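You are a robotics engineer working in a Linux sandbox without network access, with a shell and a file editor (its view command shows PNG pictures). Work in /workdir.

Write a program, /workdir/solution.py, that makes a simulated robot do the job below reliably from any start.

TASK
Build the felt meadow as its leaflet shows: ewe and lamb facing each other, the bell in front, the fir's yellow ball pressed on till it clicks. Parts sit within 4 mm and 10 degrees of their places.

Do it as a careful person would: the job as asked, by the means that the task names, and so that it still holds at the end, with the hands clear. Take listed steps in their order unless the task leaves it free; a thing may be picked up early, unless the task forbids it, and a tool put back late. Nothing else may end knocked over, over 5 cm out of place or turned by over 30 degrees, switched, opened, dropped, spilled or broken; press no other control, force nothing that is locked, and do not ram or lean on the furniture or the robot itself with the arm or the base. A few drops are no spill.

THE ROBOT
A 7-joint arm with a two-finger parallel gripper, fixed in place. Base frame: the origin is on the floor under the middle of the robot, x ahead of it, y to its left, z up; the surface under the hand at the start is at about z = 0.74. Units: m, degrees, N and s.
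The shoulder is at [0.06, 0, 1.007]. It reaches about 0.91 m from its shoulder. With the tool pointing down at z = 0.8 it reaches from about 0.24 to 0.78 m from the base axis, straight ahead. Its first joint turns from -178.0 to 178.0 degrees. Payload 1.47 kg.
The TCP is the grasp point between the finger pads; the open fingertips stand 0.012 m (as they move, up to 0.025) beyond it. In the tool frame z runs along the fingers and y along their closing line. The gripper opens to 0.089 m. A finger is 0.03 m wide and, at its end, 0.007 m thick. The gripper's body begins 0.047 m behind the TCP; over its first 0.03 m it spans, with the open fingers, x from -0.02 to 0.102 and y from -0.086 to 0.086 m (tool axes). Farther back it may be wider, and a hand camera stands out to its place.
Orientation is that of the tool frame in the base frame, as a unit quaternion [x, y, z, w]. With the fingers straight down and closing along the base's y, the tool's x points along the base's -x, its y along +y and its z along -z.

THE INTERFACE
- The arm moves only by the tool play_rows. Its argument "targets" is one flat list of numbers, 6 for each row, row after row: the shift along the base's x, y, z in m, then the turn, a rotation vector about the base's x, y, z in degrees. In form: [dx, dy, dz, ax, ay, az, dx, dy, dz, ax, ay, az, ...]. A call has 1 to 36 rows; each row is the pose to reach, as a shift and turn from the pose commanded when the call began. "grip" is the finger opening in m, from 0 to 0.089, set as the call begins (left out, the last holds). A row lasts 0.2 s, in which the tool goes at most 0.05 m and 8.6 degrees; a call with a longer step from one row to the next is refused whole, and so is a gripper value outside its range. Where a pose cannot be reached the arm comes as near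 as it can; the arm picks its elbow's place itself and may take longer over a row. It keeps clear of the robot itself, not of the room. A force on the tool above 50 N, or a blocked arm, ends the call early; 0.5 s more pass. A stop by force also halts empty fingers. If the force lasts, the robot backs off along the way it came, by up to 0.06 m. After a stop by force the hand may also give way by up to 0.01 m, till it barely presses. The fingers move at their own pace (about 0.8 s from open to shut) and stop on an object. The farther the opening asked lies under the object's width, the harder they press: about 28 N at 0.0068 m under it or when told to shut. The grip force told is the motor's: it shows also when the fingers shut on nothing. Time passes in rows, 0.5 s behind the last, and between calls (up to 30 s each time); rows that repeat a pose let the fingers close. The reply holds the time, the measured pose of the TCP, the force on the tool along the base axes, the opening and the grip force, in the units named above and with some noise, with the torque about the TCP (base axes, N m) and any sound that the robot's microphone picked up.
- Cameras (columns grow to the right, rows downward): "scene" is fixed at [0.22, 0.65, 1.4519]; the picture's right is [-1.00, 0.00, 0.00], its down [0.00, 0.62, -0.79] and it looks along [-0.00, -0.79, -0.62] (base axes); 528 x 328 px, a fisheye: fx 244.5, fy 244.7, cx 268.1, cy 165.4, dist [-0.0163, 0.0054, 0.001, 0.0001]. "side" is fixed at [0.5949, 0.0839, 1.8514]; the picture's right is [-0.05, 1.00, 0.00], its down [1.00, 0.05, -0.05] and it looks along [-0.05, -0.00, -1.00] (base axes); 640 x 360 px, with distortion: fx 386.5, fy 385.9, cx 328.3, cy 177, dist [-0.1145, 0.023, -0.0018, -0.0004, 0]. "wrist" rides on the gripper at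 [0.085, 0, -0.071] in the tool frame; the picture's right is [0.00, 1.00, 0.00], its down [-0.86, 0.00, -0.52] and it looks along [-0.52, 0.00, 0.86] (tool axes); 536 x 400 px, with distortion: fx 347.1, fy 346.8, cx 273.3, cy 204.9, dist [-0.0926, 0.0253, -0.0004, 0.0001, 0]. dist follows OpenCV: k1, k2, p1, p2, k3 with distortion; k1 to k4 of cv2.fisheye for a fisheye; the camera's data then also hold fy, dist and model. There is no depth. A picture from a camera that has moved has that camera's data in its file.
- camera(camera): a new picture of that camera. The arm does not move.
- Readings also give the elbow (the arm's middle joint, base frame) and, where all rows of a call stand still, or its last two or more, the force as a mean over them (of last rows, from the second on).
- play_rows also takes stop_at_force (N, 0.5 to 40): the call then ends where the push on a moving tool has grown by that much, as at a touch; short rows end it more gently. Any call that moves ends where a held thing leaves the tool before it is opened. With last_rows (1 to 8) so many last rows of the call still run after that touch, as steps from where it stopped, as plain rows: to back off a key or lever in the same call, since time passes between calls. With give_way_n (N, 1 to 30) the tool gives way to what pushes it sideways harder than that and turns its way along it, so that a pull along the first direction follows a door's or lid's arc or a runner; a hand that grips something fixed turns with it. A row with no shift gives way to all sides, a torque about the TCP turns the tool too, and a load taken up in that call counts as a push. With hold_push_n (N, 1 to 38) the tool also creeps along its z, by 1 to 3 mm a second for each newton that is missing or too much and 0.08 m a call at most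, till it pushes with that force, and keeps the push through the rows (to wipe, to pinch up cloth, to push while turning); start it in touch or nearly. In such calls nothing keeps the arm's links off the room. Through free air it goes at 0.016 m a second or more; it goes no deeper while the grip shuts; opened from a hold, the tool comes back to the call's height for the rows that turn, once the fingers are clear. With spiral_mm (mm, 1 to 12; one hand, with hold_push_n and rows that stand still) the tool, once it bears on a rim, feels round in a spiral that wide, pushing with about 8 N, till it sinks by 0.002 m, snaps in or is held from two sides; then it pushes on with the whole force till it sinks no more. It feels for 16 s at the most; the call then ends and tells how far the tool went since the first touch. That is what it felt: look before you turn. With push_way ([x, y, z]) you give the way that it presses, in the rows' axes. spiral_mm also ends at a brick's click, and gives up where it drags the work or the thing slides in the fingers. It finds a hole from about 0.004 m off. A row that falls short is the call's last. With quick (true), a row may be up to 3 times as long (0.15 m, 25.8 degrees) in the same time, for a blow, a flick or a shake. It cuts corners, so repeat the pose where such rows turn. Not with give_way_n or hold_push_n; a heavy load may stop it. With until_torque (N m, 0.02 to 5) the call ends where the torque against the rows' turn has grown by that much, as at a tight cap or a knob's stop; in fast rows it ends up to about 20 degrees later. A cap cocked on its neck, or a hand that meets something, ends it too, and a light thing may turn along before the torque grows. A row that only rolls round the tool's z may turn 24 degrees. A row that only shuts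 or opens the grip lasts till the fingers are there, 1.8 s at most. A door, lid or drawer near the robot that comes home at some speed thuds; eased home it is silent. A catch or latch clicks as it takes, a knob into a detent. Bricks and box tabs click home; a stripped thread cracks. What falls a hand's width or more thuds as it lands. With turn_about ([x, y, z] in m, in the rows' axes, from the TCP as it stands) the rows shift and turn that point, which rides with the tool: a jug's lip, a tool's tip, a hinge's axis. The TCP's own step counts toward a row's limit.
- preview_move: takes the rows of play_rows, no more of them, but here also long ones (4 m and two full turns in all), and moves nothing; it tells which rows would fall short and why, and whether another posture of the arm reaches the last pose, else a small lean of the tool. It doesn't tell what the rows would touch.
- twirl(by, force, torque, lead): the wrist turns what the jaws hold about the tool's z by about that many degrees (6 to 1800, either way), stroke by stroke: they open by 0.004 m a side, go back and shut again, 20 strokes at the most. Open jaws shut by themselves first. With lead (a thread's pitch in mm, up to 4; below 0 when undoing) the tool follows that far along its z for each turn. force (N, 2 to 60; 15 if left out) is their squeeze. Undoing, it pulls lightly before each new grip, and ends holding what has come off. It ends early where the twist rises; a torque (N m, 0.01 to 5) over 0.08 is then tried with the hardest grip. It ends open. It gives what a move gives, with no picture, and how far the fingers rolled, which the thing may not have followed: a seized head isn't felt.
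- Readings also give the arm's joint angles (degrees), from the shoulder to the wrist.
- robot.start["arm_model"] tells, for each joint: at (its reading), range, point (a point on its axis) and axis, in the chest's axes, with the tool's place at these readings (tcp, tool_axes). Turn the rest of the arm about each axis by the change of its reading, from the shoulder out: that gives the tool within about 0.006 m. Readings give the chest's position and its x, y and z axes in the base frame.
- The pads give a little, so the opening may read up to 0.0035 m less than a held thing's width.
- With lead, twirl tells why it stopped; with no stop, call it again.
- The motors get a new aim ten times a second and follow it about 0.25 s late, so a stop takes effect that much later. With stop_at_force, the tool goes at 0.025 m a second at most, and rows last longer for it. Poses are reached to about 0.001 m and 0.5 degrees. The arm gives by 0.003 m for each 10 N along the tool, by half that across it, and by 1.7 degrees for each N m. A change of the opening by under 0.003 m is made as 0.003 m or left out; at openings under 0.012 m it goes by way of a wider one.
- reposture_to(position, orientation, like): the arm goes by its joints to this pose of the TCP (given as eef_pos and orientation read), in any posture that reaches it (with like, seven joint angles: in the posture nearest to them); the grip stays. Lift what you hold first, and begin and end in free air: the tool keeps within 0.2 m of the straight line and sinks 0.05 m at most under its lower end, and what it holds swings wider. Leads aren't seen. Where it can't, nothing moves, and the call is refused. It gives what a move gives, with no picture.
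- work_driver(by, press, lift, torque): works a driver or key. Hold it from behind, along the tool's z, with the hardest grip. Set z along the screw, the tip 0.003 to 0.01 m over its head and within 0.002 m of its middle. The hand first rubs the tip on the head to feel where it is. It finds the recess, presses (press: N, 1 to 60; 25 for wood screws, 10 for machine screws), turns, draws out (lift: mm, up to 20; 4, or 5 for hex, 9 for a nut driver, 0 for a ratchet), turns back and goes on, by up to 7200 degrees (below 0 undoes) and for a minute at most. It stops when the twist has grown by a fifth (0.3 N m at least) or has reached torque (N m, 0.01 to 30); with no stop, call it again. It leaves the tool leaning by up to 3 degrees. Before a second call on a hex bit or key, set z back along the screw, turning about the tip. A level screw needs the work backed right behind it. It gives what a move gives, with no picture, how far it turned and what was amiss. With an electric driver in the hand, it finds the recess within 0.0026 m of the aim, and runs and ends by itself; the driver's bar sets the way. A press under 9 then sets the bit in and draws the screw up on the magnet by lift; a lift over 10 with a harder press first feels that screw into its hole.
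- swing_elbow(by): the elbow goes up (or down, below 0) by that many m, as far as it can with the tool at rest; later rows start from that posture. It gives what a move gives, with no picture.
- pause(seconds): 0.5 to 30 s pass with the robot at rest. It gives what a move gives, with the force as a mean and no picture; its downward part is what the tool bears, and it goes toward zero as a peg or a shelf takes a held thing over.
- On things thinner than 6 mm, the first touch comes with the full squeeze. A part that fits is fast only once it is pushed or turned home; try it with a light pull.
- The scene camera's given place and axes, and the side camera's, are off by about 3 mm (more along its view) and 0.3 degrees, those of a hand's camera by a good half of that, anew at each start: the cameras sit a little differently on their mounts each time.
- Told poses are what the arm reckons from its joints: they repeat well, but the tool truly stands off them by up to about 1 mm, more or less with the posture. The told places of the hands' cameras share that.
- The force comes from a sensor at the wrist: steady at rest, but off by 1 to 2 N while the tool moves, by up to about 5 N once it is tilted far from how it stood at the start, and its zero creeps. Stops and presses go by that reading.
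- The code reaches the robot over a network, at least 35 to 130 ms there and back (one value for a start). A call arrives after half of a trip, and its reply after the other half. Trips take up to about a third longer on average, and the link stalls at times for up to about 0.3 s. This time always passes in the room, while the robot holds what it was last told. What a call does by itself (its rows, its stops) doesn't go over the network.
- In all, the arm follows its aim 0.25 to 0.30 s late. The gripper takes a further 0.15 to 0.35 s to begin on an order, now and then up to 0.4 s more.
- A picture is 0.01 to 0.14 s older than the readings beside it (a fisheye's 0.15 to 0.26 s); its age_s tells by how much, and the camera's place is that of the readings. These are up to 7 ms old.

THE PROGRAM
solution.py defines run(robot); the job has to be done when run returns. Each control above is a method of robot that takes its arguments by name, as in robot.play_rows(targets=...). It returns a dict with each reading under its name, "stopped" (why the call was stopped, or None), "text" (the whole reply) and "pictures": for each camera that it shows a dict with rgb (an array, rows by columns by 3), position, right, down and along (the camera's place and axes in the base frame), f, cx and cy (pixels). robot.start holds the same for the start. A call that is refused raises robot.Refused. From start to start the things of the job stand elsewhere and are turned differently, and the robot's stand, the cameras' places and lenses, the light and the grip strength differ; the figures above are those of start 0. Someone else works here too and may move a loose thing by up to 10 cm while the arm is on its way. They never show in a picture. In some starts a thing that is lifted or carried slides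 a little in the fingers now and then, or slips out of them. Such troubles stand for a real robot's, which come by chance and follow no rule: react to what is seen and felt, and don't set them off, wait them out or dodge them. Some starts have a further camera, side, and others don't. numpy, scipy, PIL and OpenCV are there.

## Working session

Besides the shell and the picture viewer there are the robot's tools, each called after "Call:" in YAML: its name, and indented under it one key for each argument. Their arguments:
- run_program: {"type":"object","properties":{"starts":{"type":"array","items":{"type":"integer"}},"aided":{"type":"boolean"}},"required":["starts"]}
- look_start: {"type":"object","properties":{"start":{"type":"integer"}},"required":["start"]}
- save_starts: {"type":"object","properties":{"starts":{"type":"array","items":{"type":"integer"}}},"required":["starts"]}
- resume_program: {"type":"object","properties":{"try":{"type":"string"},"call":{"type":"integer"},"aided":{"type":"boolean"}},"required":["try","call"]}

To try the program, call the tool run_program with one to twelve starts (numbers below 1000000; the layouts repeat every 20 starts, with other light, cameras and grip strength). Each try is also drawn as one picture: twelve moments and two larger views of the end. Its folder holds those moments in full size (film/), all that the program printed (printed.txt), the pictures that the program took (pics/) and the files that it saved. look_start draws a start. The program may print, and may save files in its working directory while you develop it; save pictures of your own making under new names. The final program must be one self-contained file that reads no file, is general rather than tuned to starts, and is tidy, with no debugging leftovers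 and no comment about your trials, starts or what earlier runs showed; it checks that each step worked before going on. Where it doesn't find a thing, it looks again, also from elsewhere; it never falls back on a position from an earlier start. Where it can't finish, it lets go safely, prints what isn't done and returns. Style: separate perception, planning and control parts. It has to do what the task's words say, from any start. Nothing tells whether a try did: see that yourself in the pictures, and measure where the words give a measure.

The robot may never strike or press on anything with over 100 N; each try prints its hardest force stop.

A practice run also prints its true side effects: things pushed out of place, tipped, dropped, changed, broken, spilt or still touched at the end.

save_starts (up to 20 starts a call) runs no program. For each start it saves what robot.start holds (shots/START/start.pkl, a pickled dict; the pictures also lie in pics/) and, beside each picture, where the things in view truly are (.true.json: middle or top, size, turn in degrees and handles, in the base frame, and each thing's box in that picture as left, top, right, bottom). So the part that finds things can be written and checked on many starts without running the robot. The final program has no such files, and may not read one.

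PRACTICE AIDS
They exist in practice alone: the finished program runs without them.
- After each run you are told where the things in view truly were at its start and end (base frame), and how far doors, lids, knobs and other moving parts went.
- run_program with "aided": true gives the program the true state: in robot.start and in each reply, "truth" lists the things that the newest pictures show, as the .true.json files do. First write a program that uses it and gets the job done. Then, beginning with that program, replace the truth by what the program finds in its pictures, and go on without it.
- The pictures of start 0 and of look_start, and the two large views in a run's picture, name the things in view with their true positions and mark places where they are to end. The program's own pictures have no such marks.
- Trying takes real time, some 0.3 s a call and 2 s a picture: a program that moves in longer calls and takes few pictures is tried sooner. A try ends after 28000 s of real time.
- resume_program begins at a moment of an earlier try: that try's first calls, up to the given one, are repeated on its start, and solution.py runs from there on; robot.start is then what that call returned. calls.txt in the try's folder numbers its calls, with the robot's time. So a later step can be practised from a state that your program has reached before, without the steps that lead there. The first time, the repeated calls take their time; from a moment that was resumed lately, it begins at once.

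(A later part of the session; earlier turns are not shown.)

Call:
run_program:
  starts: [225,422,476,443,432,429,461,436,467,481]
  aided: true

```text
start 225: the program ran to its end; ended at 85 s after 44 calls; force stops 0; side effects: none; picture: runs/058_start225/film.png
truly, at the start (base frame, m): meadow slab middle [0.566, 0.311, 0.761], turned -45.0 degrees; black leg middle [0.346, 0.319, 0.779], turned -45.0 degrees; black leg middle [0.377, 0.288, 0.779], turned -45.0 degrees; black leg middle [0.408, 0.257, 0.779], turned -45.0 degrees; black leg middle [0.439, 0.226, 0.779], turned -45.0 degrees; ewe body middle [0.418, 0.582, 0.785], turned 47.0 degrees; ewe head middle [0.337, 0.505, 0.763], turned 106.0 degrees; bell collar middle [0.4, 0.457, 0.76], turned -35.0 degrees; tail pompom middle [0.445, 0.531, 0.757], turned 22.0 degrees; brown leg middle [0.48, 0.185, 0.774], turned -45.0 degrees; brown leg middle [0.511, 0.154, 0.774], turned -45.0 degrees; brown leg middle [0.542, 0.123, 0.774], turned -45.0 degrees; brown leg middle [0.573, 0.091, 0.774], turned -45.0 degrees; lamb body middle [0.622, 0.015, 0.775], turned 17.0 degrees; lamb head middle [0.264, 0.397, 0.761], turned 123.0 degrees; fir trunk middle [0.672, 0.092, 0.816], turned -45.0 degrees
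truly, at the end (base frame, m): meadow slab middle [0.566, 0.311, 0.761], turned -45.0 degrees; black leg middle [0.346, 0.319, 0.779], turned -45.0 degrees; black leg middle [0.377, 0.288, 0.779], turned -45.0 degrees; black leg middle [0.408, 0.257, 0.779], turned -45.0 degrees; black leg middle [0.439, 0.226, 0.779], turned -45.0 degrees; ewe body middle [0.418, 0.582, 0.785], turned 47.0 degrees; ewe head middle [0.337, 0.505, 0.763], turned 106.0 degrees; bell collar middle [0.4, 0.457, 0.76], turned -35.0 degrees; tail pompom middle [0.445, 0.531, 0.757], turned 22.0 degrees; lamb body middle [0.622, 0.015, 0.775], turned 17.0 degrees; lamb head middle [0.264, 0.397, 0.761], turned 123.0 degrees; fir trunk middle [0.672, 0.092, 0.816], turned -45.0 degrees; largest fir tier middle [0.781, 0.089, 0.759], turned -45.0 degrees; large fir tier middle [0.804, 0.216, 0.759], turned 27.0 degrees; small fir tier middle [0.887, 0.111, 0.756], turned 175.0 degrees; smallest fir tier middle [0.704, 0.128, 0.759], turned 175.0 degrees
Trouble while looking: a move was refused: row 22 steps farther than a row can; nothing moved
Trouble while looking: a move was refused: row 22 steps farther than a row can; nothing moved
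Stopped: a move was refused: row 22 steps farther than a row can; nothing moved
Not done: black leg, black leg, black leg, black leg, brown leg, brown leg, brown leg, brown leg, ewe's body, lamb's body, tail pompom, collar, ewe's head, lamb's head, trunk, largest tier, large tier, small tier, smallest tier, yellow ball
[84s c47] END cpu 3

start 422: the program ran to its end; ended at 910 s after 562 calls; force stops 0; side effects: none; picture: runs/058_start422/film.png
truly, at the start (base frame, m): meadow slab middle [0.53, 0.417, 0.761], turned -45.0 degrees; black leg middle [0.31, 0.425, 0.779], turned -45.0 degrees; black leg middle [0.341, 0.394, 0.779], turned -45.0 degrees; black leg middle [0.373, 0.363, 0.779], turned -45.0 degrees; black leg middle [0.404, 0.332, 0.779], turned -45.0 degrees; ewe body middle [0.424, 0.62, 0.785], turned -120.0 degrees; ewe head middle [0.291, 0.715, 0.76], turned 139.0 degrees; bell collar middle [0.364, 0.563, 0.76], turned -35.0 degrees; tail pompom middle [0.329, 0.459, 0.757], turned -53.0 degrees; brown leg middle [0.445, 0.291, 0.774], turned -45.0 degrees; brown leg middle [0.476, 0.26, 0.774], turned -45.0 degrees; lamb body middle [0.66, 0.065, 0.775], turned -101.0 degrees; lamb head middle [0.298, 0.512, 0.761], turned 138.0 degrees; fir trunk middle [0.636, 0.198, 0.816], turned -45.0 degrees; largest fir tier middle [0.746, 0.195, 0.759], turned -45.0 degrees; large fir tier middle [0.764, 0.315, 0.759], turned -79.0 degrees
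truly, at the end (base frame, m): meadow slab middle [0.53, 0.417, 0.761], turned -45.0 degrees; black leg middle [0.455, 0.502, 0.785], turned -59.0 degrees; black leg middle [0.474, 0.521, 0.785], turned -45.0 degrees; black leg middle [0.488, 0.469, 0.785], turned -45.0 degrees; black leg middle [0.507, 0.488, 0.785], turned -45.0 degrees; ewe body middle [0.481, 0.495, 0.838], turned -45.0 degrees; ewe head middle [0.507, 0.47, 0.877], turned -44.0 degrees; bell collar middle [0.503, 0.474, 0.859], turned -45.0 degrees; tail pompom middle [0.457, 0.519, 0.86], turned -87.0 degrees; brown leg middle [0.522, 0.384, 0.78], turned 0.0 degrees; brown leg middle [0.546, 0.359, 0.78], turned -30.0 degrees; lamb body middle [0.529, 0.363, 0.818], turned 135.0 degrees; lamb head middle [0.506, 0.386, 0.844], turned 134.0 degrees; fir trunk middle [0.634, 0.363, 0.822], turned -30.0 degrees; largest fir tier middle [0.635, 0.363, 0.805], turned -26.0 degrees; large fir tier middle [0.635, 0.363, 0.825], turned -67.0 degrees
Trouble with the tail pompom: stopped in row 1: the held thing left the tool; the commanded pose is now the measured one
The meadow is built.
[910s c562] END cpu 77

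start 476: the program ran to its end; ended at 912 s after 570 calls; force stops 0; side effects: none; picture: runs/058_start476/film.png
truly, at the start (base frame, m): meadow slab middle [0.53, 0.347, 0.761], turned -45.0 degrees; black leg middle [0.31, 0.354, 0.779], turned -45.0 degrees; black leg middle [0.341, 0.323, 0.779], turned -45.0 degrees; black leg middle [0.373, 0.292, 0.779], turned -45.0 degrees; black leg middle [0.404, 0.261, 0.779], turned -45.0 degrees; ewe body middle [0.36, 0.634, 0.785], turned 103.0 degrees; ewe head middle [0.309, 0.544, 0.763], turned -57.0 degrees; bell collar middle [0.364, 0.492, 0.76], turned -35.0 degrees; tail pompom middle [0.22, 0.467, 0.757], turned -170.0 degrees; brown leg middle [0.445, 0.22, 0.774], turned -45.0 degrees; brown leg middle [0.476, 0.189, 0.774], turned -45.0 degrees; brown leg middle [0.507, 0.158, 0.774], turned -45.0 degrees; lamb body middle [0.65, -0.056, 0.773], turned 10.0 degrees; lamb head middle [0.278, 0.437, 0.761], turned -136.0 degrees; fir trunk middle [0.636, 0.128, 0.816], turned -45.0 degrees; largest fir tier middle [0.746, 0.124, 0.759], turned -45.0 degrees
truly, at the end (base frame, m): meadow slab middle [0.53, 0.347, 0.761], turned -45.0 degrees; black leg middle [0.455, 0.431, 0.785], turned -59.0 degrees; black leg middle [0.474, 0.45, 0.785], turned -45.0 degrees; black leg middle [0.488, 0.398, 0.785], turned -45.0 degrees; ewe body middle [0.481, 0.424, 0.838], turned -45.0 degrees; ewe head middle [0.507, 0.399, 0.877], turned -45.0 degrees; bell collar middle [0.503, 0.402, 0.859], turned -45.0 degrees; tail pompom middle [0.457, 0.449, 0.86], turned 169.0 degrees; brown leg middle [0.522, 0.313, 0.78], turned -1.0 degrees; brown leg middle [0.546, 0.288, 0.78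], turned -34.0 degrees; lamb body middle [0.529, 0.291, 0.818], turned 136.0 degrees; lamb head middle [0.505, 0.314, 0.844], turned 138.0 degrees; fir trunk middle [0.635, 0.292, 0.822], turned -30.0 degrees; largest fir tier middle [0.634, 0.292, 0.805], turned -37.0 degrees; large fir tier middle [0.635, 0.292, 0.825], turned -144.0 degrees; small fir tier middle [0.635, 0.293, 0.845], turned -75.0 degrees
The meadow is built.
[912s c570] END cpu 87

start 443: the program ran to its end; ended at 893 s after 546 calls; force stops 0; side effects: none; picture: runs/058_start443/film.png
truly, at the start (base frame, m): meadow slab middle [0.456, 0.318, 0.761], turned 140.0 degrees; black leg middle [0.204, 0.319, 0.779], turned -45.0 degrees; black leg middle [0.235, 0.288, 0.779], turned -45.0 degrees; black leg middle [0.266, 0.257, 0.779], turned -45.0 degrees; black leg middle [0.298, 0.226, 0.779], turned -45.0 degrees; ewe body middle [0.257, 0.604, 0.785], turned 141.0 degrees; ewe head middle [0.12, 0.538, 0.759], turned -104.0 degrees; bell collar middle [0.258, 0.457, 0.76], turned -35.0 degrees; tail pompom middle [0.208, 0.45, 0.757], turned 158.0 degrees; brown leg middle [0.339, 0.185, 0.774], turned -45.0 degrees; brown leg middle [0.37, 0.154, 0.774], turned -45.0 degrees; brown leg middle [0.401, 0.122, 0.774], turned -45.0 degrees; brown leg middle [0.432, 0.091, 0.774], turned -45.0 degrees; lamb body middle [0.53, -0.041, 0.775], turned 160.0 degrees; lamb head middle [0.081, 0.45, 0.761], turned -42.0 degrees; fir trunk middle [0.53, 0.092, 0.816], turned -45.0 degrees
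truly, at the end (base frame, m): meadow slab middle [0.456, 0.318, 0.761], turned 140.0 degrees; black leg middle [0.503, 0.27, 0.785], turned -68.0 degrees; black leg middle [0.486, 0.249, 0.785], turned -54.0 degrees; ewe body middle [0.513, 0.244, 0.838], turned 140.0 degrees; ewe head middle [0.485, 0.267, 0.877], turned 142.0 degrees; bell collar middle [0.488, 0.265, 0.859], turned 140.0 degrees; tail pompom middle [0.539, 0.223, 0.86], turned 105.0 degrees; lamb body middle [0.452, 0.373, 0.818], turned -39.0 degrees; lamb head middle [0.478, 0.352, 0.844], turned -39.0 degrees; fir trunk middle [0.348, 0.363, 0.822], turned -27.0 degrees; largest fir tier middle [0.347, 0.362, 0.805], turned -11.0 degrees; large fir tier middle [0.348, 0.363, 0.825], turned -17.0 degrees; small fir tier middle [0.347, 0.363, 0.845], turned -101.0 degrees; smallest fir tier middle [0.347, 0.363, 0.865], turned -23.0 degrees; felt top ball middle [0.348, 0.363, 0.885], turned -3.0 degrees; leaflet middle [0.593, 0.511, 0.873], turned -46.0 degrees
The meadow is built.
[893s c546] END cpu 67

start 432: the program ran to its end; ended at 902 s after 547 calls; force stops 0; side effects: none; picture: runs/058_start432/film.png
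truly, at the start (base frame, m): meadow slab middle [0.621, 0.3, 0.761], turned 138.0 degrees; black leg middle [0.381, 0.284, 0.779], turned -45.0 degrees; black leg middle [0.412, 0.253, 0.779], turned -45.0 degrees; black leg middle [0.443, 0.222, 0.779], turned -45.0 degrees; black leg middle [0.474, 0.19, 0.779], turned -45.0 degrees; ewe body middle [0.41, 0.557, 0.785], turned -53.0 degrees; ewe head middle [0.381, 0.457, 0.763], turned 125.0 degrees; bell collar middle [0.435, 0.422, 0.76], turned -35.0 degrees; tail pompom middle [0.485, 0.43, 0.757], turned -49.0 degrees; brown leg middle [0.515, 0.149, 0.774], turned -45.0 degrees; lamb body middle [0.792, -0.082, 0.77], turned 11.0 degrees; lamb head middle [0.264, 0.425, 0.761], turned 122.0 degrees; fir trunk middle [0.707, 0.057, 0.816], turned -45.0 degrees; largest fir tier middle [0.817, 0.053, 0.759], turned -45.0 degrees; large fir tier middle [0.817, 0.174, 0.759], turned -45.0 degrees; small fir tier middle [0.908, 0.138, 0.759], turned -175.0 degrees
truly, at the end (base frame, m): meadow slab middle [0.621, 0.3, 0.761], turned 138.0 degrees; black leg middle [0.701, 0.219, 0.785], turned -72.0 degrees; black leg middle [0.682, 0.2, 0.785], turned -27.0 degrees; black leg middle [0.666, 0.251, 0.785], turned -56.0 degrees; black leg middle [0.648, 0.231, 0.785], turned -42.0 degrees; ewe body middle [0.674, 0.225, 0.838], turned 139.0 degrees; ewe head middle [0.647, 0.249, 0.877], turned 140.0 degrees; bell collar middle [0.651, 0.246, 0.859], turned 139.0 degrees; tail pompom middle [0.7, 0.203, 0.86], turned -64.0 degrees; lamb body middle [0.619, 0.356, 0.818], turned -42.0 degrees; lamb head middle [0.644, 0.334, 0.844], turned -43.0 degrees; fir trunk middle [0.514, 0.349, 0.822], turned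 -12.0 degrees; largest fir tier middle [0.515, 0.349, 0.805], turned -11.0 degrees; large fir tier middle [0.515, 0.349, 0.825], turned -27.0 degrees; small fir tier middle [0.514, 0.349, 0.845], turned -143.0 degrees; smallest fir tier middle [0.514, 0.349, 0.865], turned -12.0 degrees
The meadow is built.
[902s c546] END cpu 72

start 429: the program ran to its end; ended at 895 s after 519 calls; force stops 0; side effects: none; picture: runs/058_start429/film.png
truly, at the start (base frame, m): meadow slab middle [0.429, -0.088, 0.761], turned 89.0 degrees; black leg middle [0.32, 0.081, 0.779], turned -90.0 degrees; black leg middle [0.32, 0.037, 0.779], turned -90.0 degrees; black leg middle [0.32, -0.007, 0.779], turned -90.0 degrees; black leg middle [0.32, -0.051, 0.779], turned -90.0 degrees; ewe body middle [0.543, 0.236, 0.785], turned -103.0 degrees; ewe head middle [0.453, 0.216, 0.763], turned -102.0 degrees; bell collar middle [0.456, 0.14, 0.76], turned -80.0 degrees; tail pompom middle [0.56, 0.101, 0.757], turned -142.0 degrees; brown leg middle [0.32, -0.109, 0.774], turned -90.0 degrees; brown leg middle [0.32, -0.153, 0.774], turned -90.0 degrees; lamb body middle [0.276, -0.363, 0.775], turned -48.0 degrees; lamb head middle [0.371, 0.274, 0.761], turned 118.0 degrees; fir trunk middle [0.39, -0.31, 0.816], turned -90.0 degrees; largest fir tier middle [0.465, -0.39, 0.759], turned -90.0 degrees; large fir tier middle [0.547, -0.315, 0.759], turned -117.0 degrees
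truly, at the end (base frame, m): meadow slab middle [0.429, -0.088, 0.761], turned 89.0 degrees; black leg middle [0.421, -0.155, 0.785], turned -105.0 degrees; black leg middle [0.394, -0.155, 0.785], turned -106.0 degrees; ewe body middle [0.408, -0.178, 0.838], turned 89.0 degrees; ewe head middle [0.409, -0.142, 0.877], turned 88.0 degrees; bell collar middle [0.408, -0.147, 0.859], turned 89.0 degrees; tail pompom middle [0.407, -0.212, 0.86], turned -175.0 degrees; lamb body middle [0.47, -0.051, 0.818], turned -91.0 degrees; lamb head middle [0.47, -0.083, 0.844], turned -91.0 degrees; fir trunk middle [0.396, 0.025, 0.822], turned -46.0 degrees; largest fir tier middle [0.396, 0.025, 0.805], turned -43.0 degrees; large fir tier middle [0.396, 0.025, 0.825], turned -74.0 degrees; small fir tier middle [0.396, 0.025, 0.845], turned 80.0 degrees; smallest fir tier middle [0.396, 0.025, 0.865], turned -47.0 degrees; felt top ball middle [0.396, 0.025, 0.885], turned 74.0 degrees; purple project board middle [0.43, -0.08, 0.753], turned -90.0 degrees
The meadow is built.
[895s c519] END cpu 67

start 461: the program ran to its end; ended at 1342 s after 820 calls; force stops 0; side effects: none; picture: runs/058_start461/film.png
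truly, at the start (base frame, m): meadow slab middle [0.566, 0.24, 0.761], turned -45.0 degrees; black leg middle [0.346, 0.248, 0.779], turned -45.0 degrees; black leg middle [0.377, 0.217, 0.779], turned -45.0 degrees; black leg middle [0.408, 0.186, 0.779], turned -45.0 degrees; black leg middle [0.439, 0.155, 0.779], turned -45.0 degrees; ewe body middle [0.448, 0.471, 0.785], turned 22.0 degrees; ewe head middle [0.352, 0.51, 0.763], turned -179.0 degrees; bell collar middle [0.4, 0.386, 0.76], turned -35.0 degrees; tail pompom middle [0.325, 0.276, 0.757], turned 149.0 degrees; brown leg middle [0.48, 0.114, 0.774], turned -45.0 degrees; brown leg middle [0.511, 0.083, 0.774], turned -45.0 degrees; brown leg middle [0.542, 0.052, 0.774], turned -45.0 degrees; brown leg middle [0.573, 0.021, 0.774], turned -45.0 degrees; lamb body middle [0.665, -0.127, 0.775], turned -68.0 degrees; lamb head middle [0.235, 0.386, 0.761], turned -44.0 degrees; fir trunk middle [0.672, 0.021, 0.816], turned -45.0 degrees
truly, at the end (base frame, m): meadow slab middle [0.566, 0.24, 0.761], turned -45.0 degrees; black leg middle [0.491, 0.325, 0.785], turned -60.0 degrees; black leg middle [0.509, 0.344, 0.785], turned -31.0 degrees; ewe body middle [0.516, 0.318, 0.838], turned -44.0 degrees; ewe head middle [0.542, 0.293, 0.877], turned -44.0 degrees; bell collar middle [0.539, 0.296, 0.859], turned -44.0 degrees; tail pompom middle [0.492, 0.342, 0.86], turned 117.0 degrees; brown leg middle [0.542, 0.192, 0.78], turned -45.0 degrees; brown leg middle [0.557, 0.207, 0.78], turned 15.0 degrees; lamb body middle [0.564, 0.185, 0.818], turned 136.0 degrees; lamb head middle [0.541, 0.208, 0.844], turned 136.0 degrees; fir trunk middle [0.67, 0.186, 0.822], turned -30.0 degrees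; largest fir tier middle [0.669, 0.186, 0.805], turned -21.0 degrees; large fir tier middle [0.67, 0.186, 0.825], turned -43.0 degrees; small fir tier middle [0.669, 0.186, 0.845], turned -61.0 degrees; smallest fir tier middle [0.67, 0.186, 0.865], turned 59.0 degrees
Trouble with the ewe's body: the ewe's body does not go in
Trouble with the small tier: stopped in row 7: the held thing left the tool; the commanded pose is now the measured one
Trouble with the yellow ball: stopped in row 6: the held thing left the tool; the commanded pose is now the measured one
The meadow is built.
[1342s c792] END cpu 109

start 436: the program ran to its end; ended at 913 s after 556 calls; force stops 0; side effects: none; picture: runs/058_start436/film.png
truly, at the start (base frame, m): meadow slab middle [0.53, 0.347, 0.761], turned -45.0 degrees; black leg middle [0.31, 0.354, 0.779], turned -45.0 degrees; black leg middle [0.341, 0.323, 0.779], turned -45.0 degrees; black leg middle [0.373, 0.292, 0.779], turned -45.0 degrees; black leg middle [0.404, 0.261, 0.779], turned -45.0 degrees; ewe body middle [0.36, 0.634, 0.785], turned 103.0 degrees; ewe head middle [0.309, 0.544, 0.763], turned -57.0 degrees; bell collar middle [0.364, 0.492, 0.76], turned -35.0 degrees; tail pompom middle [0.22, 0.467, 0.757], turned -170.0 degrees; brown leg middle [0.445, 0.22, 0.774], turned -45.0 degrees; brown leg middle [0.476, 0.189, 0.774], turned -45.0 degrees; brown leg middle [0.507, 0.158, 0.774], turned -45.0 degrees; brown leg middle [0.538, 0.127, 0.774], turned -45.0 degrees; lamb body middle [0.65, -0.056, 0.773], turned 10.0 degrees; lamb head middle [0.278, 0.437, 0.761], turned -136.0 degrees; fir trunk middle [0.636, 0.128, 0.816], turned -45.0 degrees
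truly, at the end (base frame, m): meadow slab middle [0.53, 0.347, 0.761], turned -45.0 degrees; black leg middle [0.455, 0.431, 0.785], turned -60.0 degrees; black leg middle [0.474, 0.45, 0.785], turned -45.0 degrees; black leg middle [0.487, 0.399, 0.785], turned -44.0 degrees; black leg middle [0.506, 0.418, 0.785], turned -29.0 degrees; ewe body middle [0.481, 0.424, 0.838], turned -45.0 degrees; ewe head middle [0.506, 0.399, 0.877], turned -45.0 degrees; bell collar middle [0.503, 0.402, 0.859], turned -45.0 degrees; tail pompom middle [0.457, 0.448, 0.86], turned 166.0 degrees; brown leg middle [0.507, 0.298, 0.78], turned -45.0 degrees; brown leg middle [0.522, 0.313, 0.78], turned 0.0 degrees; brown leg middle [0.532, 0.274, 0.78], turned -30.0 degrees; brown leg middle [0.546, 0.289, 0.78], turned -30.0 degrees; lamb body middle [0.529, 0.292, 0.818], turned 135.0 degrees; lamb head middle [0.506, 0.315, 0.844], turned 135.0 degrees; fir trunk middle [0.634, 0.292, 0.822], turned -29.0 degrees
The meadow is built.
[913s c556] END cpu 84

start 467: the program ran to its end; ended at 848 s after 515 calls; force stops 0; side effects: none; picture: runs/058_start467/film.png
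truly, at the start (base frame, m): meadow slab middle [0.566, 0.311, 0.761], turned -45.0 degrees; black leg middle [0.346, 0.319, 0.779], turned -45.0 degrees; black leg middle [0.377, 0.288, 0.779], turned -45.0 degrees; black leg middle [0.408, 0.257, 0.779], turned -45.0 degrees; black leg middle [0.439, 0.226, 0.779], turned -45.0 degrees; ewe body middle [0.375, 0.598, 0.785], turned -167.0 degrees; ewe head middle [0.256, 0.493, 0.763], turned -40.0 degrees; bell collar middle [0.4, 0.457, 0.76], turned -35.0 degrees; tail pompom middle [0.457, 0.508, 0.757], turned -154.0 degrees; brown leg middle [0.48, 0.185, 0.774], turned -45.0 degrees; brown leg middle [0.511, 0.153, 0.774], turned -45.0 degrees; brown leg middle [0.542, 0.122, 0.774], turned -45.0 degrees; brown leg middle [0.573, 0.091, 0.774], turned -45.0 degrees; lamb body middle [0.737, -0.022, 0.775], turned 88.0 degrees; lamb head middle [0.354, 0.393, 0.761], turned 134.0 degrees; fir trunk middle [0.672, 0.092, 0.816], turned -45.0 degrees
truly, at the end (base frame, m): meadow slab middle [0.566, 0.311, 0.761], turned -45.0 degrees; black leg middle [0.49, 0.395, 0.785], turned -58.0 degrees; black leg middle [0.51, 0.415, 0.785], turned -44.0 degrees; black leg middle [0.523, 0.363, 0.785], turned -45.0 degrees; black leg middle [0.542, 0.382, 0.785], turned -16.0 degrees; ewe body middle [0.517, 0.389, 0.838], turned -45.0 degrees; ewe head middle [0.542, 0.364, 0.877], turned -45.0 degrees; bell collar middle [0.539, 0.367, 0.859], turned -45.0 degrees; tail pompom middle [0.493, 0.412, 0.86], turned -176.0 degrees; lamb body middle [0.565, 0.256, 0.818], turned 135.0 degrees; lamb head middle [0.542, 0.279, 0.844], turned 136.0 degrees; fir trunk middle [0.67, 0.257, 0.822], turned -30.0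 degrees; largest fir tier middle [0.669, 0.257, 0.805], turned -28.0 degrees; large fir tier middle [0.67, 0.257, 0.825], turned 83.0 degrees; small fir tier middle [0.67, 0.257, 0.845], turned 81.0 degrees; smallest fir tier middle [0.67, 0.257, 0.865], turned 129.0 degrees
The meadow is built.
[848s c515] END cpu 64

start 481: the program ran to its end; ended at 905 s after 549 calls; force stops 0; side effects: none; picture: runs/058_start481/film.png
truly, at the start (base frame, m): meadow slab middle [0.566, 0.24, 0.761], turned -45.0 degrees; black leg middle [0.346, 0.248, 0.779], turned -45.0 degrees; black leg middle [0.377, 0.217, 0.779], turned -45.0 degrees; black leg middle [0.408, 0.186, 0.779], turned -45.0 degrees; black leg middle [0.439, 0.155, 0.779], turned -45.0 degrees; ewe body middle [0.448, 0.471, 0.785], turned 22.0 degrees; ewe head middle [0.352, 0.51, 0.763], turned -179.0 degrees; bell collar middle [0.4, 0.386, 0.76], turned -35.0 degrees; tail pompom middle [0.325, 0.276, 0.757], turned 149.0 degrees; brown leg middle [0.48, 0.114, 0.774], turned -45.0 degrees; brown leg middle [0.511, 0.083, 0.774], turned -45.0 degrees; brown leg middle [0.542, 0.052, 0.774], turned -45.0 degrees; brown leg middle [0.573, 0.021, 0.774], turned -45.0 degrees; lamb body middle [0.665, -0.127, 0.775], turned -68.0 degrees; lamb head middle [0.235, 0.386, 0.761], turned -44.0 degrees; fir trunk middle [0.672, 0.021, 0.816], turned -45.0 degrees
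truly, at the end (base frame, m): meadow slab middle [0.566, 0.24, 0.761], turned -45.0 degrees; black leg middle [0.51, 0.344, 0.785], turned -30.0 degrees; ewe body middle [0.517, 0.318, 0.838], turned -45.0 degrees; ewe head middle [0.542, 0.292, 0.877], turned -45.0 degrees; bell collar middle [0.539, 0.296, 0.859], turned -45.0 degrees; tail pompom middle [0.493, 0.342, 0.86], turned 142.0 degrees; brown leg middle [0.557, 0.207, 0.78], turned -30.0 degrees; brown leg middle [0.582, 0.182, 0.78], turned -31.0 degrees; lamb body middle [0.564, 0.186, 0.818], turned 135.0 degrees; lamb head middle [0.541, 0.209, 0.844], turned 135.0 degrees; fir trunk middle [0.67, 0.186, 0.822], turned -31.0 degrees; largest fir tier middle [0.67, 0.186, 0.805], turned -27.0 degrees; large fir tier middle [0.67, 0.187, 0.825], turned -45.0 degrees; small fir tier middle [0.67, 0.186, 0.845], turned -26.0 degrees; smallest fir tier middle [0.67, 0.186, 0.865], turned 59.0 degrees; felt top ball middle [0.67, 0.186, 0.885], turned 107.0 degrees
Trouble with the lamb's head: the lamb's head is not where it was
The meadow is built.
[905s c548] END cpu 77
```

```bash
cd /workdir; cut -c1-220 runs/058_start225/log.txt | head -12; grep -n "ewe's body" runs/058_start461/log.txt | head -3 | cut -c1-100; awk '/TAKE ewe.s body/{f=1} f{print} /seated ewe.s body ok/{if(f)exit}' runs/058_start461/log.txt | cut -c1-190
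```

```text
[28s c15]    raise a move was refused: row 22 steps farther than a row can; nothing moved ['persist', 'find_board', 'travel', 'play']
Trouble while looking: a move was refused: row 22 steps farther than a row can; nothing moved
[56s c31]    raise a move was refused: row 22 steps farther than a row can; nothing moved ['persist', 'find_board', 'travel', 'play']
Trouble while looking: a move was refused: row 22 steps farther than a row can; nothing moved
[84s c47]    raise a move was refused: row 22 steps farther than a row can; nothing moved ['persist', 'find_board', 'travel', 'play']
Stopped: a move was refused: row 22 steps farther than a row can; nothing moved
Not done: black leg, black leg, black leg, black leg, brown leg, brown leg, brown leg, brown leg, ewe's body, lamb's body, tail pompom, collar, ewe's head, lamb's head, trunk, largest tier, large tier, small tier, smalle
[84s c47] END cpu 3
51:[298s c188]   v34 update ewe's body True d[-0.5 -0.3  0. ] tilt0 m0.96/0.95/0.88 TRUE[-0.4  0.3  
52:[304s c191]   v35 update ewe's body True d[-0.1  0.2  0.2] tilt0 m0.96/0.95/0.89 m0.95/0.94/0.90 
53:[319s c199] TAKE ewe's body h0 at[0.  0.  9.2] ang[28.8  0.  -0. ] w52.8 gf19.4 
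[319s c199] TAKE ewe's body h0 at[0.  0.  9.2] ang[28.8  0.  -0. ] w52.8 gf19.4 
[321s c201]   v36 held d[-0.4 -0.  -0.1] r[-0.2  0.4 -0.1] m0.67/0.83/0.63 TRUE[-0.3  0.2  0.1] tilt0 yaw-0
[321s c201]   v36 base  d[ 0.7 -0.3  0. ] r[ 0.  -0.  -0.1] m0.62/0.79/0.93
[366s c228]   insert False short0.0 T[12.0, 11.2, 11.2, 11.1, 11.8, 11.5, 11.1, 11.3, 12.0, 11.7, 11.5, 11.4, 11.6, 11.2, 11.6, 11.4] ang[80.2  0.7 -0.1] F[-0.1  0.1 -0.5]
[367s c230]   v37 held d[-0.1 -0.5  0. ] r[ 0.7  0.1 -0.1] m0.66/0.69/0.11 TRUE[-1.7 -0.1 -4.5] tilt4 yaw2
[367s c230]   v37 base  d[-0.6 -0.1  0. ] r[ 0.  -0.   0.1] m0.61/0.82/0.92
[412s c258]   insert False short0.0 T[11.5, 11.3, 11.9, 11.5, 12.3, 11.6, 11.8, 11.6, 11.9, 11.8, 11.6, 11.5, 12.0, 11.8, 11.6, 11.5] ang[80.4  0.6  0.3] F[-0.1  0.4 -0.6]
[414s c260]   v38 held d[-0.1 -0.4  0.1] r[0.4 0.1 0.1] m0.67/0.69/0.12 TRUE[-1.6  0.4 -4.4] tilt4 yaw2
[414s c260]   v38 base  d[0.1 0.1 0. ] r[ 0. -0.  0.] m0.61/0.81/0.90
[460s c289]   insert False short0.0 T[11.7, 11.4, 11.8, 11.7, 12.2, 11.8, 12.0, 11.4, 11.9, 11.6, 12.0, 11.8, 11.7, 11.4, 12.0, 11.7] ang[79.9  0.8  1.4] F[-0.1  0.3 -0.5]
[460s c289]    raise the ewe's body does not go in ['run', 'run', 'build', 'work_on', 'step', 'put']
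Trouble with the ewe's body: the ewe's body does not go in
[470s c295] PARKED
[475s c298]   v39 update ewe's body True d[-1.7 -3.3  2.8] tilt0 m0.96/0.97/0.90 TRUE[-0.   0.9  0.1] tilt0 yaw-0
[481s c301]   v40 update ewe's body True d[0.1 0.3 0.1] tilt0 m0.96/0.97/0.89 m0.95/0.93/0.90 TRUE[-0.2  0.6  0. ] tilt0 yaw-0
[494s c308] TAKE ewe's body h0 at[0.  0.  9.2] ang[48.8  0.  -0. ] w52.8 gf23.9 
[497s c310]   v41 held d[-0.5  0.   0.4] r[-0.1  0.2  0.2] m0.69/0.79/0.65 TRUE[ 0.2 -0.  -0.5] tilt0 yaw-0
[497s c310]   v41 base  d[-0.1  0.   0. ] r[ 0. -0. -0.] m0.62/0.84/0.91
[504s c313]   insert True short0.0 T[5.9] ang[79.3  0.1  0. ] F[-0.1  0.4  0.4]
[511s c318]   v42 seated ewe's body ok d[1.1 0.2 1.4] r[ 0.2 -0.3  0.3] m0.96/0.96/0.92 TRUE[1.2 0.1 0.2] tilt0 yaw-0
```

```bash
cd /workdir && ls && wc -l src/*.py && cat mk.sh && ls runs 2>/dev/null | tail -15
```

```text
dev
mk.sh
pics
runs
shots
solution.py
src
start0
tmp
    78 src/00_head.py
   307 src/10_parts.py
   571 src/20_vision.py
   157 src/25_scene.py
   480 src/30_plan.py
   151 src/40_arm.py
   452 src/50_job.py
  2196 total
#!/bin/bash
# mk.sh final | mk.sh [seat list] [cap]
cd /workdir; if [ "$1" = final ]; then cat src/*.py > solution.py; else cat src/*.py dev/trace.py > solution.py; [ -n "$1" ] && sed -i "s/^_ONLY = None/_ONLY = $1/" solution.py; [ -n "$2" ] && sed -i "s/^_CAP = 1600/_CAP = $2/" solution.py; [ -n "$3" ] && sed -i "s/^_DROP = None/_DROP = $3/" solution.py; fi; python -c "exec(open('solution.py').read())" && wc -l solution.py
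052_start225
052_start227
052_start228
052_start230
052_start234
058_start225
058_start422
058_start429
058_start432
058_start436
058_start443
058_start461
058_start467
058_start476
058_start481
```

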